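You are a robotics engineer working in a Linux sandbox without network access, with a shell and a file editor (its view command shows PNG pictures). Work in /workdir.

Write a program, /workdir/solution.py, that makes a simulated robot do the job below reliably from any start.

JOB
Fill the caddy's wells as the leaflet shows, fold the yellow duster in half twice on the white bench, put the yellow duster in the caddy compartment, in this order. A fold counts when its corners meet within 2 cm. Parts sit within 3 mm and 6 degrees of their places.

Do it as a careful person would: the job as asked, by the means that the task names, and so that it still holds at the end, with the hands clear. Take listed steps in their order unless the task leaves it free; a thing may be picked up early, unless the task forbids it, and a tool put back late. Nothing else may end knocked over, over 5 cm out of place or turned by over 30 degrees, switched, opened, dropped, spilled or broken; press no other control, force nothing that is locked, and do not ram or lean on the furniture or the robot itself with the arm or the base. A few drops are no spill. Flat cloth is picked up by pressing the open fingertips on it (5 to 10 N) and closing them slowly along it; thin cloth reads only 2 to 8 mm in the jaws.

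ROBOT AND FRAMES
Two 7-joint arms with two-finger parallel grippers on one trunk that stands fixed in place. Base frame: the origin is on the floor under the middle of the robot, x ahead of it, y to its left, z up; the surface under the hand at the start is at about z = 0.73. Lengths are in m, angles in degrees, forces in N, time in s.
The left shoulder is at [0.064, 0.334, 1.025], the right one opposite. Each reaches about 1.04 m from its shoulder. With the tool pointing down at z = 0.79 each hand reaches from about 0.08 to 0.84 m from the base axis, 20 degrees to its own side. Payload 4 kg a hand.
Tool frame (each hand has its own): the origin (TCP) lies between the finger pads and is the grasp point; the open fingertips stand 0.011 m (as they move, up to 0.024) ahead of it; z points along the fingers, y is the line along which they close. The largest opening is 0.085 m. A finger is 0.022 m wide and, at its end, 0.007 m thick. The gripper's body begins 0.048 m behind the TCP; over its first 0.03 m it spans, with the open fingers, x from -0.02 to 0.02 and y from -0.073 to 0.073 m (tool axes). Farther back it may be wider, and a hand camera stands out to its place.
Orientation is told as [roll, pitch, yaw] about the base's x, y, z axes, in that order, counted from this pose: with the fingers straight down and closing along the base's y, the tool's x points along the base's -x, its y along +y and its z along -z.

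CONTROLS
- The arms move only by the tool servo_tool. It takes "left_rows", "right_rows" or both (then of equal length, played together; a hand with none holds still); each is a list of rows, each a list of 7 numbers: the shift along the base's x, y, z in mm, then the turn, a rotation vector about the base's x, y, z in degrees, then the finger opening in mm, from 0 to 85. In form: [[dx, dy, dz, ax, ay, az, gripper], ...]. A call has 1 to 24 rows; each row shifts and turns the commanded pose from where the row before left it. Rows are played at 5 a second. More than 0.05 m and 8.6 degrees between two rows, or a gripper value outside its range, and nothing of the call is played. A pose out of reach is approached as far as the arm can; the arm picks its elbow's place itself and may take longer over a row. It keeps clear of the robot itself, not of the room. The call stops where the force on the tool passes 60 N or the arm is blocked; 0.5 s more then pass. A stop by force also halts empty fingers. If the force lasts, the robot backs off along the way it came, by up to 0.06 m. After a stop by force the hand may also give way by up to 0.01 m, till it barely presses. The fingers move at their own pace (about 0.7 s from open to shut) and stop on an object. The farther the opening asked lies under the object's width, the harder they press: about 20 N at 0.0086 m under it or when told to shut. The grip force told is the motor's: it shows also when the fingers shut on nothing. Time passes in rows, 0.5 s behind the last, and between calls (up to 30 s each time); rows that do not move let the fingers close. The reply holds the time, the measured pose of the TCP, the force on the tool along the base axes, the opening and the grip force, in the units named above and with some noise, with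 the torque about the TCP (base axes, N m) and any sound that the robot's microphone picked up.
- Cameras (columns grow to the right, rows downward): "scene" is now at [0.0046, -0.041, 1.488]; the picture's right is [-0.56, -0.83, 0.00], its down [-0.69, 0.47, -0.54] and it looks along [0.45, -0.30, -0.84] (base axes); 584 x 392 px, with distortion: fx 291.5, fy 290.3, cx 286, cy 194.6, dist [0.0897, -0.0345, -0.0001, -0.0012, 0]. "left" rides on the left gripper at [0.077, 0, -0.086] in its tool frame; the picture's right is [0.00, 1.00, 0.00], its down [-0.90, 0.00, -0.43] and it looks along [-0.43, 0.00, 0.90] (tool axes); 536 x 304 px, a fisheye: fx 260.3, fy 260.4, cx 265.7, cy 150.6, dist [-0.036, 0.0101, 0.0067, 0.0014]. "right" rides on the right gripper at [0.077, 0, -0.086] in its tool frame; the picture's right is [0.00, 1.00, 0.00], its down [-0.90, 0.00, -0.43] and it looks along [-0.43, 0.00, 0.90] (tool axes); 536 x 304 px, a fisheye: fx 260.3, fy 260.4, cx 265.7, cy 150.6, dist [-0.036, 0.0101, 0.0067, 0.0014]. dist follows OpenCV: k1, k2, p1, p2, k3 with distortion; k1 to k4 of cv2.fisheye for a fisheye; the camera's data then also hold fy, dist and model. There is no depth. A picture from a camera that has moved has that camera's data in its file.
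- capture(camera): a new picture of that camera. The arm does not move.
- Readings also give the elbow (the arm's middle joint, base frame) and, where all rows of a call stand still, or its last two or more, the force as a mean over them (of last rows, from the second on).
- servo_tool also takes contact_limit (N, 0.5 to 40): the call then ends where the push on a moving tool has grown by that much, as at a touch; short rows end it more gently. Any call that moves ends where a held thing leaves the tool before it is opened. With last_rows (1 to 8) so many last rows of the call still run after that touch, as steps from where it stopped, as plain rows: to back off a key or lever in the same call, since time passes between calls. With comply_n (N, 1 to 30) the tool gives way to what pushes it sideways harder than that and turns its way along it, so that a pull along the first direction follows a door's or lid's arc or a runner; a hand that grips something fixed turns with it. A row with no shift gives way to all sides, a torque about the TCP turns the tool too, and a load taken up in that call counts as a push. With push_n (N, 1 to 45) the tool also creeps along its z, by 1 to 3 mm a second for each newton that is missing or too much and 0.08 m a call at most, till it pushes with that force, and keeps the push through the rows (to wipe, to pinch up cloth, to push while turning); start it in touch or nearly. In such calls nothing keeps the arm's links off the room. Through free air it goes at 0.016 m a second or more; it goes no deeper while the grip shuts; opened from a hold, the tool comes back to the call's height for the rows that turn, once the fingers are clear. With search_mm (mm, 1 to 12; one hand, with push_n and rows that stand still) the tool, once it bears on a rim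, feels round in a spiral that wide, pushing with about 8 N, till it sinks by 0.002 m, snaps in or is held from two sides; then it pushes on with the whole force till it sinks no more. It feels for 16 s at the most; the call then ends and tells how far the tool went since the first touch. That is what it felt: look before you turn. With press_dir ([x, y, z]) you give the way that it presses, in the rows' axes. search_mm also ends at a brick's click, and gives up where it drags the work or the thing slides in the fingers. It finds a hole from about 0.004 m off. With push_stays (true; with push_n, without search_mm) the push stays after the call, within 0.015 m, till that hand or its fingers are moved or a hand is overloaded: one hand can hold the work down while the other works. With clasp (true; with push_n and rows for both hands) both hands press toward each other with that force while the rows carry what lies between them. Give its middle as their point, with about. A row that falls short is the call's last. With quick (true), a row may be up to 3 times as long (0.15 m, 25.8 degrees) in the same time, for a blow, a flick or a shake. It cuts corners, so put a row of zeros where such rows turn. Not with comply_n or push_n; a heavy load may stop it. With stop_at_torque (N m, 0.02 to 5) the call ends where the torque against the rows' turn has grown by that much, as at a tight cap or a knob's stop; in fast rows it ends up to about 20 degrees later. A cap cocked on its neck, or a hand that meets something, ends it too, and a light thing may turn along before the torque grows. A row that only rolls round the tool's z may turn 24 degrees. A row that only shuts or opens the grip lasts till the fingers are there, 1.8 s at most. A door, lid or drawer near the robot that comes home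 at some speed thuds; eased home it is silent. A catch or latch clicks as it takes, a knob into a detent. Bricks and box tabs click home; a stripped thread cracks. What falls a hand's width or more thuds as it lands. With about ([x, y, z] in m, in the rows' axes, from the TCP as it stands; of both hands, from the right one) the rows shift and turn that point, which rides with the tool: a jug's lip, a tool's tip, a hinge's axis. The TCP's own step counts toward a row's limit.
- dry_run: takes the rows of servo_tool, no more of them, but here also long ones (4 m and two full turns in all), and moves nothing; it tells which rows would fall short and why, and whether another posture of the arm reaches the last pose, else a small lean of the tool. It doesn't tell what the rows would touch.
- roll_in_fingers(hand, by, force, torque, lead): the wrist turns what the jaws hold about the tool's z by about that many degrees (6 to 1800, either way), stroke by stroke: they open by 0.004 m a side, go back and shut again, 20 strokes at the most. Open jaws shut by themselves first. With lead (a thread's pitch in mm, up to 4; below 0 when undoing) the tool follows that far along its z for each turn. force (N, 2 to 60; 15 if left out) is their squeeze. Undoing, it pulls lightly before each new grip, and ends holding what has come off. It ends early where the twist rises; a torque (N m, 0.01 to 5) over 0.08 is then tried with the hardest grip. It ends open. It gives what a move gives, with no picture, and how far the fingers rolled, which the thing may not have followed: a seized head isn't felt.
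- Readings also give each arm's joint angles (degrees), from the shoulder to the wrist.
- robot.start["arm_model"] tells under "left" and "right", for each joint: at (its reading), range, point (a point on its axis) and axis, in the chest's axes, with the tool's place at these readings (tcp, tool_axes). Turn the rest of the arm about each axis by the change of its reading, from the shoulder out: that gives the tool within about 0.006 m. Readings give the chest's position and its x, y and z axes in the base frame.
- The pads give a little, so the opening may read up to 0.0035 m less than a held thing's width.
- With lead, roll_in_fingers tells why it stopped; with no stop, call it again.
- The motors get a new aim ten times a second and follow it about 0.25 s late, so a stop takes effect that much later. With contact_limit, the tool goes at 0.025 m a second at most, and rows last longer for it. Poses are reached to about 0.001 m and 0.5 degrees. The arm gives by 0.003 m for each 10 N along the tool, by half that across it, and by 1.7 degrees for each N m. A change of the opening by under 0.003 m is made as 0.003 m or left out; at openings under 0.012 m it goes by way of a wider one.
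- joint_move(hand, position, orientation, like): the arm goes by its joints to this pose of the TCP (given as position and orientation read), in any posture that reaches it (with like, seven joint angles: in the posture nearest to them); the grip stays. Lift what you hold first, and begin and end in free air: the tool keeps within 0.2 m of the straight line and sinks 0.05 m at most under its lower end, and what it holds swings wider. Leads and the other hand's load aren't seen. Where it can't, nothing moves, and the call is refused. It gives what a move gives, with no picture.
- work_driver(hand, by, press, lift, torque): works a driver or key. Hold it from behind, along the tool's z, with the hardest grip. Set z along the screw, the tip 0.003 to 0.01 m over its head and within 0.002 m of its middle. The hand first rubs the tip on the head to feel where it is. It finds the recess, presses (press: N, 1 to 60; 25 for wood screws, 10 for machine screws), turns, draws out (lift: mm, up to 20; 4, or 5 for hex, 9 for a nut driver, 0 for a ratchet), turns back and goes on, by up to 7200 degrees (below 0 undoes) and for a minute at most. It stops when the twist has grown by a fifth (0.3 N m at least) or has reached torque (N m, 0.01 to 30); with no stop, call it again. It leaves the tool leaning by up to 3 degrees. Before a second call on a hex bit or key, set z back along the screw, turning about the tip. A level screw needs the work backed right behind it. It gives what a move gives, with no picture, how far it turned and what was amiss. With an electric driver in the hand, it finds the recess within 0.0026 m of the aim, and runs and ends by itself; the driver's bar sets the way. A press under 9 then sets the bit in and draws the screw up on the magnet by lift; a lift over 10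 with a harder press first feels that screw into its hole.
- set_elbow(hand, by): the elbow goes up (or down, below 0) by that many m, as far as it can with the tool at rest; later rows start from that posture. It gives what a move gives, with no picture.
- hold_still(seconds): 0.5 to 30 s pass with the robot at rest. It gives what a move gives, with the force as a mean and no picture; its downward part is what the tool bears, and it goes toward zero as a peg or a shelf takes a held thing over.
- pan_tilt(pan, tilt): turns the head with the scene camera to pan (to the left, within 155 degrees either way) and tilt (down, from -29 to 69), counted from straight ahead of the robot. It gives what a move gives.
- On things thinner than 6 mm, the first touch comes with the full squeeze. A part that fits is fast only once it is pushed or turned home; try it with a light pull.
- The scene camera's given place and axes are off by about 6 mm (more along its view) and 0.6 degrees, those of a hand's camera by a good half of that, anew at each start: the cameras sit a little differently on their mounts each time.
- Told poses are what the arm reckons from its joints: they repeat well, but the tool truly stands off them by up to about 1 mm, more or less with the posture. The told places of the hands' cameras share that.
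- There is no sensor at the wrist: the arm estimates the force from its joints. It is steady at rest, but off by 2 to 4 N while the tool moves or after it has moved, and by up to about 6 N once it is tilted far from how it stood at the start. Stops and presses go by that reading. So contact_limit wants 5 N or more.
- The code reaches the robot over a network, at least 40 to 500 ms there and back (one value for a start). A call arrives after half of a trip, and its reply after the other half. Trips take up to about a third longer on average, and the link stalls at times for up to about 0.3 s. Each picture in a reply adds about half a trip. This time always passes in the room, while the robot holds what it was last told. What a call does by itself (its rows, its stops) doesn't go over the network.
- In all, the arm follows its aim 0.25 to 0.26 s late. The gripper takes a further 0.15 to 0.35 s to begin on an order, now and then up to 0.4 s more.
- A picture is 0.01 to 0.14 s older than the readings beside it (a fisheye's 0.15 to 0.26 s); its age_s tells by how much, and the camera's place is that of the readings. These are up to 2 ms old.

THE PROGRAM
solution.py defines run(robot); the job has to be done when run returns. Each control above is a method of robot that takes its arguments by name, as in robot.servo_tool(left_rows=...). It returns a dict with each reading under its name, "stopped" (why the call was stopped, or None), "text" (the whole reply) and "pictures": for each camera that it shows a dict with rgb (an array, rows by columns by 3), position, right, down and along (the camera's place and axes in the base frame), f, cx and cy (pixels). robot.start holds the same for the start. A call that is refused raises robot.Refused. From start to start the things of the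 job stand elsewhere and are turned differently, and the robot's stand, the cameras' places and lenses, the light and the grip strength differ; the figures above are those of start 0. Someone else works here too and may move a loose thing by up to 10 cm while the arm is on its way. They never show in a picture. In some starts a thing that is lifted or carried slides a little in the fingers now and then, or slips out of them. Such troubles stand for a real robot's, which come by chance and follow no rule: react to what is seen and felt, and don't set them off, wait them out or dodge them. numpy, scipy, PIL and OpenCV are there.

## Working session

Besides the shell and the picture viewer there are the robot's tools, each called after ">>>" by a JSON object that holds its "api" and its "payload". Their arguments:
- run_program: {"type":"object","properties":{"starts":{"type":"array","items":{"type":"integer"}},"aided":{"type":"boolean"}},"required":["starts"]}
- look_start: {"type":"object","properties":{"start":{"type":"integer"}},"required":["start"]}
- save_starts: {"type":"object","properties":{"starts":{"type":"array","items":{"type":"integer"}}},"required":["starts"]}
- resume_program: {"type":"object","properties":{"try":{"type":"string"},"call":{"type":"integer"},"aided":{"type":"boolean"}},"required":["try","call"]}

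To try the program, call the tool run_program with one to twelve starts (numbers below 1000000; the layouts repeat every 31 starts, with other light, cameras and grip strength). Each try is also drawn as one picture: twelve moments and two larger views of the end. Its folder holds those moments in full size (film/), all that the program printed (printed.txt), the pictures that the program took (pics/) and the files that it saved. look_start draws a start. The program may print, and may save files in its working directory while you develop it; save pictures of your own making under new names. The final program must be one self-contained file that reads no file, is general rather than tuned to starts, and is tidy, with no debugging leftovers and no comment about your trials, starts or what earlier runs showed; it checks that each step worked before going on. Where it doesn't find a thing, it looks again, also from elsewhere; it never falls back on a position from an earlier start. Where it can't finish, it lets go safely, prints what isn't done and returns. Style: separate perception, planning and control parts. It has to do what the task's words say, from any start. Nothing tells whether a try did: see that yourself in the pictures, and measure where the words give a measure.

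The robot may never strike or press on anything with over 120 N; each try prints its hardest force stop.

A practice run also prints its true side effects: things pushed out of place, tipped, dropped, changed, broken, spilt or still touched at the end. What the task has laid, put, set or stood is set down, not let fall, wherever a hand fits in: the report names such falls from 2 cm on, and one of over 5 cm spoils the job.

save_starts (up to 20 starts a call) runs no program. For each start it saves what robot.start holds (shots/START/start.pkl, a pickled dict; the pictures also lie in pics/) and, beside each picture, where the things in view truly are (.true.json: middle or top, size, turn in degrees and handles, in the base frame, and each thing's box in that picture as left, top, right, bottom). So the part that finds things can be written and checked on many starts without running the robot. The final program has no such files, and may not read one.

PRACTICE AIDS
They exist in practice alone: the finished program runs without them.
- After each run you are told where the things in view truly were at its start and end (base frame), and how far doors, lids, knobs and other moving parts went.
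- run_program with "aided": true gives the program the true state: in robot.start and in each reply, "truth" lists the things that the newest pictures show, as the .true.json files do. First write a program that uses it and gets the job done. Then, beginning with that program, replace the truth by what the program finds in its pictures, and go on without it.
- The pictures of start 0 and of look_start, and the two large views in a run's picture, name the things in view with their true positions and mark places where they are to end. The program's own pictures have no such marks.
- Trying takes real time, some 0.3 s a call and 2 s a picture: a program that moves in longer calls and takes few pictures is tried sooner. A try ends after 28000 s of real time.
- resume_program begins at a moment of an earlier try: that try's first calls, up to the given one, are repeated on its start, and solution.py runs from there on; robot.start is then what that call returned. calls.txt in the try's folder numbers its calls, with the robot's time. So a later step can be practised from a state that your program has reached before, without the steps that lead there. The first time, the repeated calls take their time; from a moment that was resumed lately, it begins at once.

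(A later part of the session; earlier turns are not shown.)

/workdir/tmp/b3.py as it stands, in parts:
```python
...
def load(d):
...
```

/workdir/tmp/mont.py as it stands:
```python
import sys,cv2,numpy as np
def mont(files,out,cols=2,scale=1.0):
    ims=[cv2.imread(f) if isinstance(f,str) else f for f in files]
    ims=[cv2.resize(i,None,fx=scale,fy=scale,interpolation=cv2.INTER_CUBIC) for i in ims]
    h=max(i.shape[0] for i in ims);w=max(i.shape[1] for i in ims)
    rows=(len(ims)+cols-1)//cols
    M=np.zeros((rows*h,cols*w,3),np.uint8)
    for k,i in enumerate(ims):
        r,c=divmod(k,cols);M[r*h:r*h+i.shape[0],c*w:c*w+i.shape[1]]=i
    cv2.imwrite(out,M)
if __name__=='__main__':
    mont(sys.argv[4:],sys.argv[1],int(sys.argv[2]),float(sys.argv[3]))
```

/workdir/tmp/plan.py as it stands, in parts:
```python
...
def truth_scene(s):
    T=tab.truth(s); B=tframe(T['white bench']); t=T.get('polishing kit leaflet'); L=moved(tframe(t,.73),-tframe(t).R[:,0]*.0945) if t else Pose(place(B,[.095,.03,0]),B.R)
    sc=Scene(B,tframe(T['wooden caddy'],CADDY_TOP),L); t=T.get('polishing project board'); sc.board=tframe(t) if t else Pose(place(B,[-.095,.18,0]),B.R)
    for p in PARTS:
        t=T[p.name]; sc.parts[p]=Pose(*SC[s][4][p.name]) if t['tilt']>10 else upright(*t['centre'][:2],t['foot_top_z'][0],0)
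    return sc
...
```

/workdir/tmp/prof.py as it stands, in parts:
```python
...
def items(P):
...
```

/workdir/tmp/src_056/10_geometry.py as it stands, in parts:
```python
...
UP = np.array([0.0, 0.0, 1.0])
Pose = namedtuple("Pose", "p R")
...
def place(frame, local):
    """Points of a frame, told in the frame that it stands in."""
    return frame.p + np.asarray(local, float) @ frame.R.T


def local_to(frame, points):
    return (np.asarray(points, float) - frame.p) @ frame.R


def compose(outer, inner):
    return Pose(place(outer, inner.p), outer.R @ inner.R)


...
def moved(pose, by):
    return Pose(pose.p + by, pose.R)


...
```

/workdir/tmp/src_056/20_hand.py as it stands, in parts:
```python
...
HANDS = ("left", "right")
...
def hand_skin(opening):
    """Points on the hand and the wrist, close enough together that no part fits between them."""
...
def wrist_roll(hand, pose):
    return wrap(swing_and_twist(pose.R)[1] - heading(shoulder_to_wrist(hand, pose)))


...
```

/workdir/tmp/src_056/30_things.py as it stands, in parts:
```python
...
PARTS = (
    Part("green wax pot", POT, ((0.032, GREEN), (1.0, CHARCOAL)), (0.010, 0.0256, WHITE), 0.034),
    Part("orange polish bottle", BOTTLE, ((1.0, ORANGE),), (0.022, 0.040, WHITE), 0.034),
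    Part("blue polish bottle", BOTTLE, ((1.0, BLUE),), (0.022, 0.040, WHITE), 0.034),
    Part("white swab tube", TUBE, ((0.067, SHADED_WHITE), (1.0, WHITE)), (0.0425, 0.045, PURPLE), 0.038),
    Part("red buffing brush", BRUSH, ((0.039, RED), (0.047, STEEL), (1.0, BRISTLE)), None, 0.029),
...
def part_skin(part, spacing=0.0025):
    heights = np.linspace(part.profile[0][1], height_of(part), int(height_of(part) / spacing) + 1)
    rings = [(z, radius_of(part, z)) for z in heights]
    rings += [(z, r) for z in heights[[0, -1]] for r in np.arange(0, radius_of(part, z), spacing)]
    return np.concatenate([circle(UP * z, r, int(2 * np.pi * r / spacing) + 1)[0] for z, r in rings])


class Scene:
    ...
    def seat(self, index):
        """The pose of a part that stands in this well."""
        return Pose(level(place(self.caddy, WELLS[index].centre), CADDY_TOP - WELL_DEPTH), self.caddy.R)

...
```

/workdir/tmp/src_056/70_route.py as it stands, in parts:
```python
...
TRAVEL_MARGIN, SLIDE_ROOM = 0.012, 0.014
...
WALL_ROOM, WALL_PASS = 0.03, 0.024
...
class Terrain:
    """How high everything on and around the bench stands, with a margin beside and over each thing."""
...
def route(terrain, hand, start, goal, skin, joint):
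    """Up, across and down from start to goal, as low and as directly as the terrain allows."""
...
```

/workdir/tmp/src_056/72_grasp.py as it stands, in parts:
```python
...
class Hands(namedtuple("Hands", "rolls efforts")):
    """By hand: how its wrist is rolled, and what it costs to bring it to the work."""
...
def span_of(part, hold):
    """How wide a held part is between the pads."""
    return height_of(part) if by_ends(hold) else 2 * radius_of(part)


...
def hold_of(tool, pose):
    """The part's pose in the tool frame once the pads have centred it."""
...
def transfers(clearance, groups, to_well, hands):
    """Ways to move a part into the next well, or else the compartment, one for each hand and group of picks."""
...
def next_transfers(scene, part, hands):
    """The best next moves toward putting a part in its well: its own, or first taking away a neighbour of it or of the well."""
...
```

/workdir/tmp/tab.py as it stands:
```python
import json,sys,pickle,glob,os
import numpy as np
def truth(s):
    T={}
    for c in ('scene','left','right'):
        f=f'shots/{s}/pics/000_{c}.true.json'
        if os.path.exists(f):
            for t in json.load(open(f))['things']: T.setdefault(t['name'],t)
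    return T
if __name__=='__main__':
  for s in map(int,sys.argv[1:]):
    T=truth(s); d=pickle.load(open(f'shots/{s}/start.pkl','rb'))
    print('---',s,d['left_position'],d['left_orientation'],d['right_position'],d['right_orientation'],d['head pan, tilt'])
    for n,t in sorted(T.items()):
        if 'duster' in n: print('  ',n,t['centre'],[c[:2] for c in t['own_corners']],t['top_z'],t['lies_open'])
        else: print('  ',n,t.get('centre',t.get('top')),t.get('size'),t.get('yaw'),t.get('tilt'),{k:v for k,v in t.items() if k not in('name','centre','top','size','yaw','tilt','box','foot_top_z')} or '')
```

```bash
cd /workdir; cut -c1-260 runs/057_start716/log.txt | head -70; sed -n 50,80p runs/057_start716/calls.txt | cut -c1-160; python3 tmp/g2.py 057
```

```text
   3.8 TRAVEL 2 right [ 0.35  -0.173  1.   ] 0 80 [  3.   8. -28. 108.   4.  65.  76.] 
   3.8 SWING right [  3.   8. -28. 108.   4.  65.  76.]
   9.5 SWUNG right [-68.   6.   3. 109.  -0.  65.  81.]
  16.9 TRAVEL 6 left [0.267 0.587 1.   ] 0 -80 [-78.   8. -30. 108.   4.  65.  76.] 
  16.9 SWING left [-78.   8. -30. 108.   4.  65.  76.]
  20.7 SWUNG left [-70.   6.   0. 109.   0.  65.  80.]
  20.7 SWING left [-70.   6.   0. 109.   0.  65.  80.]
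  26.7 SWUNG left [  8.   6. -10. 109.   2.  65.  79.]
  29.2 TRAVEL 11 left [0.539 0.188 0.87 ] 0 -135 [  7.  37. -15.  90.  11.  55. 126.] 
  34.8 TRAVEL 14 left [0.539 0.188 0.87 ] 0 -45 [22. 36.  8. 91. -6. 54. 51.] 
  40.3 TRAVEL 17 left [0.539 0.188 0.87 ] 0 45 [ 37.  38.  34.  92. -24.  57. -24.] 
  45.8 TRAVEL 20 left [0.539 0.188 0.87 ] 0 135 [  49.   45.   56.   92.  -41.   65. -101.] AWRY
  47.1 CALIBRATED left 1.0
  51.4 TRAVEL 24 left [0.846 0.074 0.91 ] 28 138 [  30.   66.   51.   35.  -52.   64. -122.] AWRY
  55.9 TRAVEL 28 left [0.724 0.147 0.92 ] 3 155 [  29.   63.   55.   35.  -47.   91. -140.] AWRY
  61.8 TRAVEL 33 left [0.616 0.252 0.92 ] 0 148 [  36.   50.   60.   74.  -42.   79. -119.] AWRY
  66.2 TRAVEL 37 left [0.586 0.421 0.92 ] 0 130 [  21.   46.   59.   80.  -40.   76. -100.] AWRY
  70.4 TRAVEL 41 left [0.495 0.342 0.92 ] 0 138 [  40.   37.   66.  101.  -36.   66. -103.] AWRY
  74.7 TRAVEL 45 left [0.404 0.249 0.92 ] 0 153 [  66.   29.   73.  116.  -32.   60. -117.] AWRY
  76.0 SURVEY ['g', 'o', 'b', 'w', 'r'] [0.5, 0.8, 0.7, 0.3, 1.4] [ 4.7287  1.0184  2.8093 -2.6546  1.4621 -1.4161]
  76.0 MOVE green wax pot True left 0.9 -20 [  66.   29.   73.  116.  -32.   60. -117.]
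  90.3 TRAVEL 52 left [0.642 0.446 0.809] 20 120 [  5.  53.  45.  88. -65.  60. -75.] AWRY
  91.7 TAKE green wax pot 0.71 [ 0.6741 -0.282  -0.0397]
 100.8 STOP 61 servo_tool stopped in row 7 (left hand): the held thing left the tool; the commanded pose is now the measured one
 100.8 SOUND 61 ['heard: thud']
 103.1 SETBACK the left hand did not get there: stopped in row 7 (left hand): the held thing left the tool; the commanded pose is now the measured one
 103.1 TRAVEL 61 left [0.5   0.279 0.836] 20 125 [  8.  40.  53.  75. -52.  78. -92.] AWRY
 103.1 SOUND 62 ['heard: thud']
 112.5 TRAVEL 67 left [0.607 0.481 0.92 ] 0 125 [ 11.  50.  57.  72. -41.  79. -97.] AWRY
 124.0 TRAVEL 72 left [0.678 0.411 0.935] 0 -147 [-10.  49.  -7.  53.   6.  79. 145.] 
 130.1 TRAVEL 75 left [0.6   0.404 0.92 ] 0 -48 [  1.  38.  16.  77. -11.  67.  56.] 
 135.3 TRAVEL 78 left [0.725 0.149 0.92 ] 4 -25 [ 19.  58.  15.  36. -13.  84.  30.] 
 139.8 TRAVEL 81 left [0.619 0.255 0.92 ] 0 -32 [ 16.  41.  16.  72. -12.  69.  41.] 
 144.6 TRAVEL 84 left [0.591 0.424 0.92 ] 0 -50 [ -2.  38.  16.  78. -10.  66.  58.] 
 149.2 TRAVEL 87 left [0.499 0.347 0.92 ] 0 -42 [  9.  26.  17. 100.  -9.  56.  51.] 
 153.9 TRAVEL 90 left [0.407 0.255 0.92 ] 0 -28 [ 24.  16.  14. 115.  -5.  50.  34.] 
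 158.7 TRAVEL 93 left [0.478 0.085 0.92 ] 0 -10 [38. 30. 12. 90. -7. 60. 16.] 
 163.6 TRAVEL 96 left [0.619 0.014 0.92 ] 0 -11 [33. 52. 11. 48. -9. 80. 15.] 
 169.1 TRAVEL 99 left [ 0.747 -0.141  0.92 ] 29 -6 [ 37.  62.  10.  35. -11.  56.   9.] 
 174.3 TRAVEL 102 left [ 0.867 -0.021  0.92 ] 38 -16 [ 26.  63.   8.  36. -10.  42.  21.] 
 180.2 TRAVEL 105 left [0.584 0.191 0.92 ] 0 -25 [20. 37.  9. 78. -6. 65. 30.] 
 186.8 TRAVEL 108 left [0.641 0.488 0.998] 0 -95 [-15.  43.   1.  52.  -1.  85.  96.] 
 193.2 TRAVEL 111 left [0.358 0.205 0.92 ] 0 -17 [ 24.  12.   2. 120.  -1.  48.  18.] 
 194.6 SETBACK not found: green wax pot
 194.6 EXC , line 2811, in worked |     step(*arguments) |     ~~~~^^^^^^^^^^^^ |   File "solution.py", line 2184, in fill_all |     self.fill(part) |     ~~~~~~~~~^^^^^^ |   File "solution.py", line 2211, in fill |     bench.look_again(self.part, everything=s
 199.1 TRAVEL 114 left [0.364 0.202 1.   ] 0 -80 [ 17.   6.  -6. 109.   1.  65.  80.] 
 199.1 SWING left [ 17.   6.  -6. 109.   1.  65.  80.]
 205.4 SWUNG left [-67.   6.   4. 109.  -1.  65.  82.]
 205.4 END cpu 24
50 86.7 s servo_tool
51 87.0 s dry_run
52 90.3 s servo_tool
53 91.7 s hold_still
54 92.1 s capture
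55 93.6 s servo_tool
56 95.9 s servo_tool
57 97.8 s servo_tool
58 99.2 s hold_still
59 100.8 s servo_tool
60 101.2 s dry_run
61 103.1 s servo_tool
62 104.8 s servo_tool
63 106.2 s hold_still
64 108.2 s servo_tool
65 110.2 s servo_tool
66 110.5 s dry_run
67 112.5 s servo_tool
68 113.8 s hold_still
69 114.2 s capture
70 115.0 s dry_run
71 120.6 s servo_tool
72 124.0 s servo_tool
73 125.4 s hold_still
74 125.8 s capture
75 130.1 s servo_tool
76 131.4 s hold_still
77 131.8 s capture
78 135.3 s servo_tool
79 136.7 s hold_still
80 137.0 s capture
057_start717 fold2 (  7   4) (  4  14) ( -4   1) 15.3 | end (  3   5) ( -5  11) ( -4   2) 12.1 [0. 1.]  35   [-8. -6.  8.  2.]
057_start719 fold2 (  9   3) (  8  12) ( -2   2) 14.4 | end (  5   2) ( -2  12) ( -4   2) 12.0 [ 1.  -0.1]  47   [-12.  14.   6. -25.]
057_start720 fold2 (  4   2) (  2  11) ( -3   0) 12.1 | end (  1   1) ( -7   9) ( -3   1) 11.4 [-0.  1.]  41   [-20.  -3.   4.   5.]
057_start721 fold2 (  7   2) (  7  11) ( -5   0) 16.3 | end (  4   2) ( -2   8) ( -4   0)  8.5 [-0.  1.]  44   [-15. -12.   6.   1.]
057_start723 fold2 (  6  -3) (  4   6) ( -4   1) 10.8 | end (  7  -4) ( -1   3) (  0   1) 10.6 [-0.  1.]  38   [-16.   3.   6.   5.]
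057_start727 fold2 (  5   0) ( -5   5) (  0  13) 13.9 | end (  2  -1) (-12   2) ( -1  12) 14.9 [-0.  1.]  37   [-18.  -8.   7.   2.]
057_start730 fold2 (  8   1) (  6   9) ( -3   1) 12.0 | end (  5   1) ( -3   4) ( -3   1)  8.5 [-0.1  1. ]  34   [-13.  -4.   7.   3.]
057_start732 fold2 ( 11   5) (  8  13) ( -3   1) 16.3 | end (  6   2) ( -1  10) ( -4   2) 11.4 [-0.2  1. ]  39   [-11. -15.   9.   2.]
057_start733 fold2 (  7   4) (  3  12) ( -2   4) 12.4 | end (  4   2) ( -4   8) ( -1   4) 10.0 [-0.  1.]  36   [-13.  -2.   5.   4.]
057_start734 fold2 (  1   4) (  0  12) ( -3   2) 12.0 | end (  0   2) ( -7   7) ( -4   1)  9.9 [-0.  1.]  35   [-8. -6.  6.  2.]
057_start735 fold2 ( -2  -1) ( -1   7) ( -5   1)  8.1 | end ( -3  -5) ( -7   2) ( -5   0)  8.1 [-0.  1.]  33   [-4. -1.  6.  0.]
[[5.7, 1.9], [3.3, 10.2], [0.0, 0.0], [-3.1, 2.4]] [[3.5, 2.4], [3.9, 2.9], [0.0, 0.0], [1.4, 3.5]]
[[3.1, 0.6], [-4.5, 7.0], [0.0, 0.0], [-3.0, 2.4]] [[2.8, 2.8], [3.3, 3.4], [0.0, 0.0], [1.6, 3.2]]
```

View /workdir/runs/057_start716/film.png

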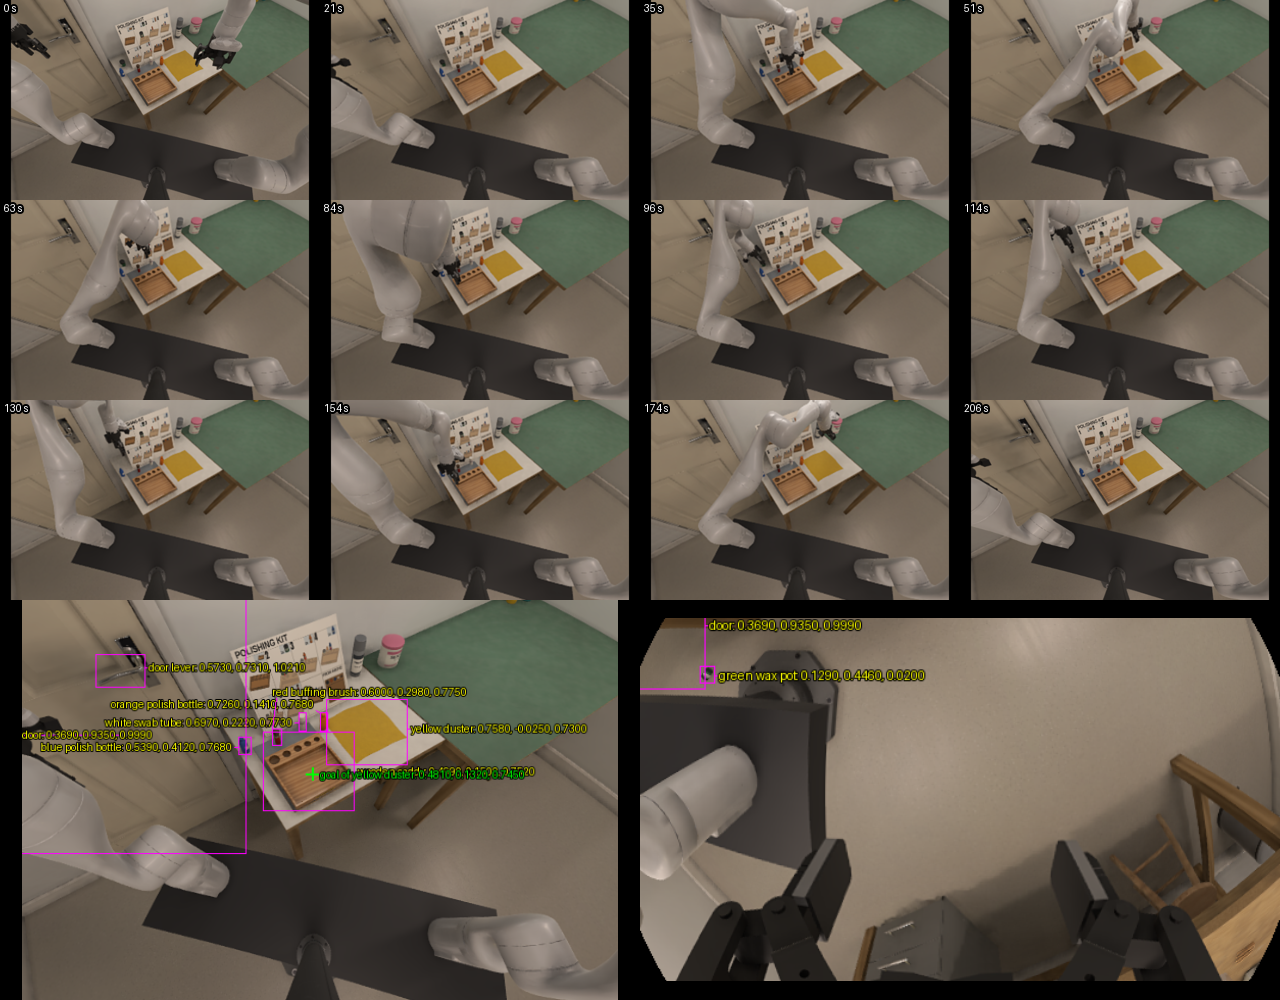

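```bash
cd /workdir && cat src/70_route.py src/72_grasp.py
```

```text
# --------------------------------------------------------------------------------------
# Planning: free space and routes
# --------------------------------------------------------------------------------------

ROW_SHIFT, ROW_TURN = 0.04, np.radians(8)
TRAVEL_MARGIN, SLIDE_ROOM = 0.012, 0.014
# How far from the wall behind the bench the hand is planned to work, and how near it may pass.
WALL_ROOM, WALL_PASS = 0.03, 0.024
PARKED = np.radians(70)


class Terrain:
    """How high everything on and around the bench stands, with a margin beside and over each thing."""

    def __init__(self, scene, margin, headroom, without=None, wall=WALL_ROOM):
        self.grid = Grid(scene.bench, (-0.5, 0.35), (-0.5, 0.5), 0.002)
        self.margin = margin
        self.height = scene.ground(self.grid.points, margin) + headroom
        x, y, _ = np.moveaxis(local_to(scene.leaflet, self.grid.points), -1, 0)
        slope = BENCH_TOP + (x + margin + 0.004) / np.tan(LEAFLET_LEAN)
        self._raise(y < LEAFLET_WIDTH / 2 + 2 * margin + 0.004, np.minimum(slope, BENCH_TOP + LEAFLET_HEIGHT))
        self._raise(self.grid.local[..., 0] > BENCH_DEPTH / 2 - wall, 3.0)
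        for part, pose in scene.parts.items():
            if part is not without:
                self._add_part(part, pose)
        if scene.missing():
            self._raise(True, CADDY_FLOOR + max(map(height_of, PARTS)) + headroom)

    def _raise(self, where, height):
        self.height = np.maximum(self.height, np.where(where, height, 0.0))

    def _add_part(self, part, pose):
        points = place(pose, part_skin(part, 0.0015))
        tops = np.zeros(self.grid.shape, np.float32)
        np.maximum.at(tops, self.grid.cells(points), points[:, 2] + self.margin)
        size = 2 * max(round(self.margin / self.grid.cell), 1) + 1
        self._raise(True, cv2.dilate(tops, cv2.getStructuringElement(cv2.MORPH_ELLIPSE, (size, size))))

    def lift(self, pose, skin):
        """How far these points of a tool at this pose must rise to be clear; below 0 if they are."""
        points = place(pose, skin)
        return float(np.max(self.height[self.grid.cells(points)] - points[:, 2]))


def turning(hand, start, goal, joint):
    """The tool's axes from share 0 to share 1 of a move, the way round that spares the last joint."""
    (swing, twist), (end_swing, _) = swing_and_twist(start.R), swing_and_twist(goal.R)
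    roll = joint + wrap(wrist_roll(hand, start) - joint)
    bearing = wrap(heading(shoulder_to_wrist(hand, goal)) - heading(shoulder_to_wrist(hand, start)))
    by = wrist_roll(hand, goal) - roll + bearing
    if abs(wrap(by)) < 0.4:
        by = wrap(by)
    return (lambda share: turn(swing + (end_swing - swing) * share) @ tool_frame(along(twist + by * share)),
            np.hypot(length(end_swing - swing), by))


def rows_between(a, b, step=ROW_SHIFT):
    return int(max(length(b.p - a.p) / step, length(turn_vector(b.R @ a.R.T)) / ROW_TURN) / 1.04) + 1


def poses_between(a, b, count):
    """Evenly from after a up to b."""
    by = turn_vector(b.R @ a.R.T)
    return [Pose(a.p + (b.p - a.p) * share, turn(by * share) @ a.R) for share in np.arange(1, count + 1) / count]


def in_rows(poses, step=ROW_SHIFT):
    """The way through these nearby poses, after the first, cut into rows."""
    return [row for a, b in zip(poses, poses[1:]) for row in poses_between(a, b, rows_between(a, b, step))]


def playable(starts, tracks):
    """Lists of (pose, opening) by hand, made equally long, with every step that is too long for a row cut up."""
    rows, lasts = {hand: [] for hand in tracks}, dict(starts)
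    for k in range(max(map(len, tracks.values()))):
        goals = {hand: track[min(k, len(track) - 1)] for hand, track in tracks.items()}
        count = max(rows_between(lasts[hand], pose) for hand, (pose, _) in goals.items())
        for hand, (pose, opening) in goals.items():
            rows[hand] += [(row, opening) for row in poses_between(lasts[hand], pose, count)]
            lasts[hand] = pose
    return rows


def route(terrain, hand, start, goal, skin, joint):
    """Up, across and down from start to goal, as low and as directly as the terrain allows."""
    axes, angle = turning(hand, start, goal, joint)
    inward = -terrain.grid.frame.R[:, 0]
    aside = np.cross(UP, unit(level(goal.p - start.p) + 1e-6))
    middle = (start.p + goal.p) / 2
    options = []
    for via in [middle, middle + 0.07 * aside, middle - 0.07 * aside, middle + 0.2 * inward,
                start.p + 0.12 * inward, goal.p + 0.12 * inward, start.p + 0.25 * inward, goal.p + 0.25 * inward]:
        marks = np.cumsum([0.0, length(via - start.p) + 1e-6, length(goal.p - via) + 1e-6])
        count = int(max(marks[2] / ROW_SHIFT, angle / ROW_TURN)) + 1
        shares = np.linspace(0, 1, 2 * count + 1)
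        points = np.column_stack([np.interp(shares * marks[2], marks, xs) for xs in zip(start.p, via, goal.p)])
        poses = [leaned_into_reach(hand, point, axes(share)) for point, share in zip(points, shares)]
        lifts = ndimage.maximum_filter1d([max(terrain.lift(pose, skin), 0.0) for pose in poses], 5)
        options.append((0.01 * count + 0.2 * marks[2] + 4 * lifts.max(), lifts[::2], poses[::2]))
        if lifts.max() <= max(lifts[0], lifts[-1]) < 0.1:
            break
    _, lifts, poses = min(options, key=lambda option: option[0])
    if lifts.max() > 0.35:
        return None
    across = [leaned_into_reach(hand, pose.p + UP * lift, pose.R) for pose, lift in zip(poses, lifts)]
    rise = [start] + [moved(start, UP * lifts[0])] * (2 if lifts[0] > 0.002 else 0)
    fall = [moved(goal, UP * lifts[-1])] * (2 if lifts[-1] > 0.002 else 0) + [goal]
    return in_rows(rise + across[1:-1] + fall)


def stand_by(hand, bench, bearing):
    """A pose near the shoulder, as nearly at this bearing from it as keeps it well away from the wall behind the bench."""
    for angle in bearing - SIDE[hand] * np.radians(np.arange(0, 100, 10)):
        point = level(SHOULDER[hand] + 0.33 * along(angle), 1.0)
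        if local_to(bench, point)[0] < 0.06:
            break
    return Pose(point, tool_frame(along(angle - SIDE[hand] * 1.4)))
# --------------------------------------------------------------------------------------
# Planning: taking a part and setting it down
# --------------------------------------------------------------------------------------

FINGER_PLAY = 0.006
RELEASE_PLAY = 0.004
BARE_FOOT = 0.0245
HEADINGS = np.radians(np.arange(0, 360, 10))
MARGIN_COSTS = ((0.010, 0.0), (0.007, 0.6), (0.004, 2.5), (0.002, 8.0))
TIGHT = 3.0
EMPTY_ROLL_COST, LADEN_ROLL_COST = 0.1, 0.17
GRIP_PLACES = ((0.0, 0.0), (8.0, -0.14), (8.0, 0.14), (8.0, -0.25))
Transfer = namedtuple("Transfer", "cost part to_well hand pick put")


class Hands(namedtuple("Hands", "rolls efforts")):
    """By hand: how its wrist is rolled, and what it costs to bring it to the work."""

    def cost(self, hand, pose):
        return self.efforts[hand] + EMPTY_ROLL_COST * abs(wrist_roll(hand, pose) - self.rolls[hand])


def by_ends(hold):
    return abs(hold.R[1, 2]) > 0.7


def span_of(part, hold):
    """How wide a held part is between the pads."""
    return height_of(part) if by_ends(hold) else 2 * radius_of(part)


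def opening_for(span, play):
    return round(min(span + 2 * play, WIDE_OPEN), 4)


def reach_down(span, R):
    """How far the fingertips reach under the TCP when they hold something this wide."""
    return fingertip(span - 0.004) * abs(R[2, 2]) + FINGER_HALF_WIDTH * abs(R[2, 0]) + span / 2 * abs(R[2, 1])


def over_ground(scene, point, R, span):
    """The tool aimed at a point of a lying part, as deep as the ground allows."""
    height = max(scene.ground(point) + 0.0025, point[2] - 0.02) + reach_down(span, R)
    return Pose(point + R[:, 2] * (height - point[2]) / R[2, 2], R)


def picks(scene, part, pose, higher=0.0):
    """Tool poses that hold the part as it stands or lies, in groups that hold it the same way.

    `higher` moves the grip from its usual place toward the part's top.
    """
    span = 2 * radius_of(part)
    if is_lying(pose):
        waist = place(pose, UP * (part.waist + higher))
        for sign, tilt in itertools.product((1, -1), range(-60, 61, 10)):
            yield [over_ground(scene, waist, tool_frame(sign * pose.R[:, 2], tilt), span)]
        return
    standing = pose if pose.R[2, 2] > 0 else flipped(part, pose)
    for tilt in (0, 6, -6, 12, -12, 20, -20, 30, -30, 45, -45):
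        middle = UP * (BARE_FOOT + higher + reach_down(span, tool_frame(along(0.0), tilt)))
        tools = [compose(standing, Pose(middle, tool_frame(along(angle), tilt))) for angle in HEADINGS]
        yield [tool for tool in tools if abs(tool.R[2, 1]) < 0.2]


def end_picks(scene, part, pose):
    """Tool poses that hold a lying part by its two ends, for where it lies too close along something."""
    axis = pose.R[:, 2]
    if abs(axis[2]) < 0.4:
        for y, tilt, aside in itertools.product((axis, -axis), np.radians(range(-45, 46, 15)), (0.0, 0.004, -0.004)):
            x = turn(axis * tilt) @ unit(np.cross(UP, y))
            R = np.column_stack([x, y, np.cross(x, y)])
            yield [over_ground(scene, middle_of(part, pose) + aside * x, R, height_of(part))]


def hold_of(tool, pose):
    """The part's pose in the tool frame once the pads have centred it."""
    hold = compose(inverse(tool), pose)
    if by_ends(hold):
        return hold
    axis = unit(hold.R[:, 2] * [1, 0, 1])
    return Pose(hold.p * [1, 0, 1], np.column_stack([np.cross([0, 1, 0], axis), [0, 1, 0], axis]))


def hold_tilt(hold):
    """By how many degrees the tool is tilted when the held part is upright."""
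    return 90.0 if by_ends(hold) else np.degrees(np.arctan2(hold.R[0, 2], -hold.R[2, 2]))


def tool_for(hold, pose, angle):
    """The tool pose that stands a held part on this pose, with the camera toward `angle`."""
    return compose(Pose(pose.p, turn(UP * (angle + np.pi))), inverse(hold))


class Clearance:
    """What it costs to come down on a pose with the fingers round a part."""

    def __init__(self, scene, part):
        self.scene, self.part = scene, part
        self.terrains = [(Terrain(scene, margin, 0.001, part), cost) for margin, cost in MARGIN_COSTS]

    def cost(self, hand, pose, hold, play):
        if not (can_take(hand, pose) and in_reach(hand, moved(pose, UP * 0.05))):
            return np.inf
        skin = hand_skin(opening_for(span_of(self.part, hold), play))
        cramped = 120 * max(CLEAR_OF_CHEST - place(pose, -UP * WRIST_BACK)[0], 0.0)
        return cramped + next((cost for terrain, cost in self.terrains if terrain.lift(pose, skin) <= 0), np.inf)


def into_well(clearance):
    """Ends of a transfer with the part in the next well, best where the neighbours don't hide the well."""
    scene = clearance.scene
    filled_side = scene.caddy.R[:, 1] * bool(scene.filled)

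    def puts(hold):
        if abs(hold_tilt(hold)) < 21:
            for angle in HEADINGS:
                yield (1.5 * max(along(angle) @ filled_side, 0) + 0.06 * max(hold_tilt(hold), 0),
                       tool_for(hold, scene.next_seat(), angle))

    return puts


def into_compartment(clearance):
    """Ends of a transfer with the part on a free spot of the compartment.

    It is stood upright if the hold allows that, else laid so that it can be stood up next. The middle is
    kept for parts that lie.
    """
    scene, part = clearance.scene, clearance.part
    others = [pose.p for other, pose in scene.parts.items() if other is not part and other not in scene.filled]
    spots = [(-0.025, 0.0), (-0.025, 0.04), (-0.025, -0.04)] if is_lying(scene.parts[part]) else [
        (-0.083, 0.083), (-0.083, -0.083), (-0.083, 0.0), (-0.02, 0.083), (-0.02, -0.083)]
    spots = [level(place(scene.caddy, [*spot, 0.0]), CADDY_FLOOR) for spot in spots]
    spots = [spot for spot in spots if all(length(spot - other) > 0.07 for other in others)][:3]

    @functools.lru_cache(maxsize=None)
    def standing_up(spot, degrees):
        laid = lying_pose(part, spots[spot], np.radians(degrees), CADDY_FLOOR)
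        holds = [(pick, hold_of(pick, laid)) for pick, in picks(scene, part, laid)]
        return min([6.0] + [clearance.cost(hand, pick, hold, FINGER_PLAY) for pick, hold in holds
                            if abs(hold_tilt(hold)) < 51 for hand in HANDS])

    def puts(hold):
        tilt = hold_tilt(hold)
        for (number, spot), angle in itertools.product(enumerate(spots), HEADINGS[::2]):
            if abs(tilt) < 61:
                yield 4.0 + 0.0008 * tilt ** 2, tool_for(hold, upright(*spot, 0.0), angle)
            elif abs(abs(tilt) - 90) < 46:
                R = tool_frame(along(angle), tilt - np.sign(tilt) * 90)
                yield (11.0 + standing_up(number, round(np.degrees(heading(R @ hold.R[:, 2])))),
                       Pose(spot + UP * radius_of(part) - R @ middle_of(part, hold), R))

    return puts


def best_put(clearance, target, hand, hold, starts):
    """Of starts, each a cost and a tool pose, and a target's ends for a held part, the best two with their cost."""
    ends = [(extra + clearance.cost(hand, tool, hold, RELEASE_PLAY), tool) for extra, tool in target(hold)]
    if not ends:
        return np.inf, None, None
    (before, rolls), (after, end_rolls) = (np.transpose([(cost, wrist_roll(hand, tool)) for cost, tool in options])
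                                           for options in (starts, ends))
    costs = before[:, None] + after + LADEN_ROLL_COST * abs(rolls[:, None] - end_rolls)
    start, end = np.unravel_index(np.argmin(costs), costs.shape)
    return costs[start, end], starts[start][1], ends[end][1]


def transfers(clearance, groups, to_well, hands):
    """Ways to move a part into the next well, or else the compartment, one for each hand and group of picks."""
    part, found = clearance.part, []
    target = into_well(clearance) if to_well else into_compartment(clearance)
    for group, hand in itertools.product(groups, HANDS):
        hold = hold_of(group[0], clearance.scene.parts[part])
        starts = [(clearance.cost(hand, tool, hold, FINGER_PLAY) + hands.cost(hand, tool) + 0.04 * lean_of(tool), tool) for tool in group]
        if any(np.isfinite(cost) for cost, _ in starts):
            cost, pick, put = best_put(clearance, target, hand, hold, starts)
            found.append(Transfer(cost, part, to_well, hand, pick, put))
    return [transfer for transfer in found if np.isfinite(transfer.cost)]


def twists(scene, part, by, hands):
    """Ways to turn a part in its well by an angle, or by as much of it as its neighbours and the wrist allow."""
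    clearance, seat, step, found = Clearance(scene, part), scene.parts[part], HEADINGS[1], []
    shoulder = max(height for radius, height in part.profile if radius == radius_of(part))
    for group, hand in itertools.product(picks(scene, part, seat, shoulder - 0.014 - BARE_FOOT), HANDS):
        hold = hold_of(group[0], seat)
        costs = np.array([clearance.cost(hand, tool, hold, FINGER_PLAY) for tool in group])
        for first, pick in enumerate(group):
            worst = np.maximum.accumulate(costs[(first + np.arange(int(abs(by) / step) + 2) * int(np.sign(by))) % len(group)])
            steps = np.sum(worst < TIGHT) - 1
            if steps > 0 and lean_of(pick) < 21:
                angle = np.clip(by, -steps * step, steps * step)
                cost = worst[steps] + 3.0 * (angle != by) + 3.0 * abs(by - angle) + 0.2 * lean_of(pick) + hands.cost(hand, pick)
                found.append(Transfer(cost, part, True, hand, pick, Pose(pick.p, turn(UP * angle) @ pick.R)))
    return sorted(found, key=lambda transfer: transfer.cost)


def dearer(options, extra):
    return [transfer._replace(cost=transfer.cost + extra) for transfer in options if np.isfinite(extra)]


def cheapest(options):
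    return min((transfer.cost for transfer in options), default=np.inf)


def own_transfers(scene, part, hands):
    """Ways to take a part to the next well or by way of the compartment, with unusual grips only where it needs them."""
    clearance, pose, seat = Clearance(scene, part), scene.parts[part], scene.next_seat()
    later = min(best_put(clearance, into_well(clearance), hand, hold_of(group[0], seat), [(0.0, tool) for tool in group])[0]
                for group in picks(scene, part, seat) for hand in HANDS)
    grips = [(extra, picks(scene, part, pose, share * height_of(part))) for extra, share in GRIP_PLACES]
    for extra, groups in grips + [(8.0, end_picks(scene, part, pose))]:
        groups = list(groups)
        options = transfers(clearance, groups, True, hands) + dearer(transfers(clearance, groups, False, hands), later)
        if options:
            return dearer(options, extra)
    return []


def next_transfers(scene, part, hands):
    """The best next moves toward putting a part in its well: its own, or first taking away a neighbour of it or of the well."""
    options, ends = own_transfers(scene, part, hands), np.array([scene.parts[part].p, scene.next_seat().p])
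    for other, pose in scene.parts.items():
        if cheapest(options) > TIGHT and other not in (part, *scene.filled) and length(ends - pose.p).min() < 0.15:
            cleared = copy.copy(scene)
            cleared.parts = {**scene.parts, other: moved(pose, -UP)}
            options += dearer(transfers(Clearance(scene, other), picks(scene, other, pose), False, hands),
                              min(cheapest(own_transfers(cleared, part, hands)), 40.0 + length(ends - pose.p).min()))
    return sorted(options, key=lambda transfer: transfer.cost)
```

```bash
cd /workdir && cat > tmp/r1.py <<'P'
from plan import *
s=716
sc=truth_scene(s%31); B=sc.bench
for p,q in sc.parts.items(): print(p.name,(local_to(B,q.p)*1000).round())
print('caddy',(local_to(B,sc.caddy.p)*1000).round(),'leaflet',(local_to(B,sc.leaflet.p)*1000).round())
d=pickle.load(open('runs/057_start716/v_054_left.pkl','rb')); T=Pose(*d['tool'])
part=PARTS[0]; pose=sc.parts[part]
R=next_transfers(sc,part,Hands({'left':np.radians(153),'right':0},{'left':0,'right':1.5}))
t=R[0]; print(t.cost,t.hand,t.pick.p,T.p,t.put.p,np.degrees(wrist_roll('left',t.pick)),np.degrees(wrist_roll('left',t.put)))
hold=hold_of(t.pick,pose)
skin=hand_skin(round(span_of(part,hold),3)); body=place(hold,part_skin(part,.008)); skin=np.vstack([skin,body,body+[0,0,SLIDE_ROOM]])
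st=moved(t.pick,UP*.012)
rows=route(Terrain(sc,TRAVEL_MARGIN,TRAVEL_MARGIN,part,WALL_PASS),'left',st,moved(t.put,UP*.04),skin,wrist_roll('left',st))
for r in rows: print((local_to(B,compose(r,hold).p)*1000).round())
P
PYTHONPATH=tmp:$PYTHONPATH python3 tmp/r1.py; cat tmp/dev.py | head -30; ls runs/057_start716/pics | head -40
```

```text
green wax pot [173. 288.   0.]
orange polish bottle [16. 13.  0.]
blue polish bottle [ 76. 337.   0.]
white swab tube [53. 91.  9.]
red buffing brush [ 38. 214.   9.]
caddy [-138.  180.   35.] leaflet [94. 30.  0.]
0.8745010755174355 left [0.642  0.446  0.7799] [0.6419 0.4458 0.8079] [0.5005 0.2788 0.7969] 119.80992745265702 125.39575063854045
[173. 288.  51.]
[173. 288.  90.]
[173. 288. 130.]
[173. 288. 169.]
[173. 288. 208.]
[173. 288. 208.]
[136. 286. 216.]
[118. 284. 183.]
[100. 282. 151.]
[ 82. 281. 119.]
[ 63. 279.  88.]
[ 45. 278.  72.]
[ 27. 276.  56.]
[ -9. 273.  64.]
[-46. 270.  68.]
[-46. 270.  68.]
[-46. 270.  57.]
import sys,glob,json,pickle,os
sys.path.insert(0,'/workdir/tmp')
from mont import mont
import tab
for _f in sorted(glob.glob('/workdir/src/*.py')): exec(compile(open(_f).read(),_f,'exec'))
np.set_printoptions(precision=4,suppress=True,linewidth=200)
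CAM_IN_TOOL=Pose(np.array([0.077,0,-0.086]),np.array([[0,1,0],[-0.9028,0,-0.43],[-0.43,0,0.9028]]).T)
def loadv(png,opening=0.085,mount=(0,)*6):
    p=json.load(open(png[:-4]+'.json')); p['rgb']=cv2.imread(png)[...,::-1].copy()
    v=View(p)
    if 'scene' in png: return v
    return View(p,compose(v.told,inverse(CAM_IN_TOOL)),opening,mount)
def show(v,S=2,mask=False):
    im=np.clip(v.colour[...,::-1]*220,0,255).astype(np.uint8)
    if mask: im[...,2]=np.where(v.valid>0,im[...,2],160)
    return cv2.resize(im,None,fx=S,fy=S,interpolation=cv2.INTER_CUBIC)
def dots(im,px,S=2,c=(0,255,0),r=1):
    for p in np.reshape(px,(-1,2)):
        if np.all(abs(p)<5000): cv2.circle(im,tuple(np.round(((p+0.5)*S-0.5)*16).astype(int)),int(r*16),c,-1,cv2.LINE_AA,4)
    return im
def start_views(s):
    d=pickle.load(open(f'/workdir/shots/{s}/start.pkl','rb')); V={'scene':View(d['pictures']['scene'])}
    for h in HANDS:
        V[h]=View(d['pictures'][h],Pose(np.array(d[h+'_position']),Rotation.from_euler('xyz',d[h+'_orientation'],degrees=True).as_matrix()@np.diag([-1.,1,-1])),0.085)
    return V
def tframe(t,z=None):
    p=t.get('centre',t.get('top')); return upright(p[0],p[1],p[2] if z is None else z,np.radians(t['yaw']+90))
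def pview(f,mount=None):
    d=pickle.load(open(f,'rb')); m=mount if mount is not None else d['mount']
    v=View(d['pic']) if d['tool'] is None else View(d['pic'],Pose(*d['tool']),d['opening'],m)
000_left.json
000_left.png
000_right.json
000_right.png
000_scene.json
000_scene.png
017_left.json
017_left.png
021_left.json
021_left.png
025_left.json
025_left.png
029_left.json
029_left.png
034_left.json
034_left.png
040_left.json
040_left.png
045_left.json
045_left.png
049_left.json
049_left.png
054_left.json
054_left.png
059_left.json
059_left.png
068_left.json
068_left.png
086_left.json
086_left.png
093_left.json
093_left.png
097_left.json
097_left.png
100_left.json
100_left.png
104_left.json
104_left.png
108_left.json
108_left.png
```

```bash
cd /workdir && grep -l "held thing left" runs/*/log.txt runs/*/printed.txt 2>/dev/null | sed 's/\/[a-z]*.txt//' | sort -u | tr '\n' ' '; echo; grep -h -B3 -A2 "STOP.*held thing left" runs/0[45]*/log.txt | cut -c1-150 | grep -v "^--" | grep "TAKE\|STOP\|SOUND\|SIGHT" 
```

```text
runs/008_start225 runs/008_start287 runs/008_start39 runs/010_start39 runs/011_start8 runs/013_start132 runs/014_start101 runs/014_start70 runs/015_start101 runs/015_start163 runs/019_start39 runs/026_start2 runs/029_start0 runs/029_start17 runs/029_start2 runs/029_start3 runs/032_start1 runs/033_start10 runs/033_start12 runs/033_start13 runs/038_start3 runs/044_start376 runs/044_start386 runs/044_start396 runs/045_start447 runs/045_start450 runs/045_start454 runs/046_start440 runs/048_start613 runs/049_start617 runs/049_start620 runs/049_start621 runs/050_start647 runs/053_start662 runs/054_start670 runs/054_start696 runs/057_start716 runs/057_start730 
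  78.1 TAKE orange polish bottle 0.66 [ 0.6829 -0.5957 -0.179 ]
  86.6 STOP 68 servo_tool stopped in row 14 (left hand): the held thing left the tool; the commanded pose is now the measured one
 138.7 TAKE blue polish bottle 0.8 [-0.0509  0.0524  0.2623]
 149.0 STOP 100 servo_tool stopped in row 6 (left hand): the held thing left the tool; the commanded pose is now the measured one
 124.0 TAKE blue polish bottle 0.86 [ 0.4728 -0.4468  0.2452]
 132.8 STOP 100 servo_tool stopped in row 4 (left hand): the held thing left the tool; the commanded pose is now the measured one
 155.3 TAKE blue polish bottle 0.61 [-0.1471  0.3157  0.2165]
 164.2 STOP 122 servo_tool stopped in row 22 (left hand): the held thing left the tool; the commanded pose is now the measured one
 428.7 TAKE red buffing brush 0.56 [ 1.2077 -0.453   0.1608]
 437.8 STOP 271 servo_tool stopped in row 19 (left hand): the held thing left the tool; the commanded pose is now the measured one
 400.9 TAKE white swab tube 0.53 [-0.5467 -0.0785 -0.5958]
 414.9 SIGHT 0.74 [-1.5619  0.6386  0.1563] 0.2 1.0 0.0252
 414.9 STOP 266 servo_tool stopped in row 4 (left hand): the held thing left the tool; the commanded pose is now the measured one
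 683.2 STOP 463 servo_tool stopped in row 3 (right hand): the held thing left the tool; the commanded pose is now the measured one
 233.4 TAKE blue polish bottle 0.87 [ 0.0132 -0.0673  0.3259]
 242.4 STOP 172 servo_tool stopped in row 7 (left hand): the held thing left the tool; the commanded pose is now the measured one
  74.3 TAKE green wax pot 0.61 [ 0.7168 -0.4984  0.1704]
  83.3 STOP 57 servo_tool stopped in row 5 (left hand): the held thing left the tool; the commanded pose is now the measured one
  76.4 TAKE green wax pot 0.63 [-1.0309  0.0261  0.3415]
  83.7 STOP 60 servo_tool stopped in row 7 (left hand): the held thing left the tool; the commanded pose is now the measured one
 248.7 TAKE blue polish bottle 0.79 [-1.2694  0.8445  0.2276]
 257.4 STOP 189 servo_tool stopped in row 5 (left hand): the held thing left the tool; the commanded pose is now the measured one
 475.4 STOP 322 servo_tool stopped in row 3 (right hand): the held thing left the tool; the commanded pose is now the measured one
 737.7 STOP 454 servo_tool stopped in row 3 (right hand): the held thing left the tool; the commanded pose is now the measured one
 696.7 STOP 431 servo_tool stopped in row 3 (right hand): the held thing left the tool; the commanded pose is now the measured one
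 565.5 STOP 410 servo_tool stopped in row 4 (right hand): the held thing left the tool; the commanded pose is now the measured one
 204.9 TAKE blue polish bottle 0.62 [ 0.6479 -0.4572  0.0339]
 218.4 STOP 175 servo_tool stopped in row 17 (left hand): the held thing left the tool; the commanded pose is now the measured one
 537.1 TAKE red buffing brush 0.66 [-0.3819 -0.2837  0.428 ]
 547.8 STOP 301 servo_tool stopped in row 13 (left hand): the held thing left the tool; the commanded pose is now the measured one
  91.7 TAKE green wax pot 0.71 [ 0.6741 -0.282  -0.0397]
 100.8 STOP 61 servo_tool stopped in row 7 (left hand): the held thing left the tool; the commanded pose is now the measured one
 100.8 SOUND 61 ['heard: thud']
 673.6 STOP 479 servo_tool stopped in row 3 (right hand): the held thing left the tool; the commanded pose is now the measured one
```

```bash
cd /workdir && grep -B2 -A3 "held thing left" runs/057_start730/log.txt | cut -c1-170; cat > tmp/r2.py <<'P'
from plan import *
out=[]
for s in range(31):
    sc=truth_scene(s); rolls={h:0 for h in HANDS}; hc={h:0 for h in HANDS}
    for k,p in enumerate(PARTS):
        for n in range(6):
            R=next_transfers(sc,p,Hands(rolls,hc))
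            if not R: break
            t=R[0]; hold=hold_of(t.pick,sc.parts[t.part])
            snap=copy.copy(sc); snap.parts={q.name:tuple(v) for q,v in sc.parts.items()}; snap.filled=[q.name for q in sc.filled]
            out.append((s,t.part.name,t.to_well,t.hand,tuple(t.pick),tuple(t.put),tuple(hold),tuple(sc.bench),tuple(sc.caddy),tuple(sc.leaflet),tuple(sc.board),snap.parts,snap.filled))
            hc={h:1.5*(h!=t.hand) for h in HANDS}; rolls[t.hand]=wrist_roll(t.hand,t.put); sc.parts[t.part]=compose(t.put,hold)
            if t.to_well: break
        sc.filled.append(p); sc.parts[p]=sc.seat(k)
pickle.dump(out,open('tmp/transfers.pkl','wb')); print(len(out))
P
time PYTHONPATH=tmp:$PYTHONPATH python3 tmp/r2.py
```

```text
 657.2 GLANCE (array([0, 1, 1, 1]), '(-192 -217) (-67 -223) (-65 -99) (-184 -92)', np.True_)
 663.9 PRESS [(np.float64(-1.4), 0, np.float64(5.6))]
 673.6 STOP 479 servo_tool stopped in row 3 (right hand): the held thing left the tool; the commanded pose is now the measured one
 679.2 TRAVEL 482 right [ 0.234 -0.584  0.904] 0 -44 [-21.  13.  41. 124. -12.  46. -29.] AWRY
 680.3 FIND 1 (array([1, 1, 1, 1]), '(-316 -238) (-195 -234) (-194 -98) (-320 -112)', array([-3., 12.,  3.,  2.]))
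 680.3 REL twisted (-323 -113 2) (-315 -112 2) (-312 -113 1) (-318 -120 3) max 11 top 18 
167
real	2m33.231s
user	2m31.666s
sys	0m1.715s
```

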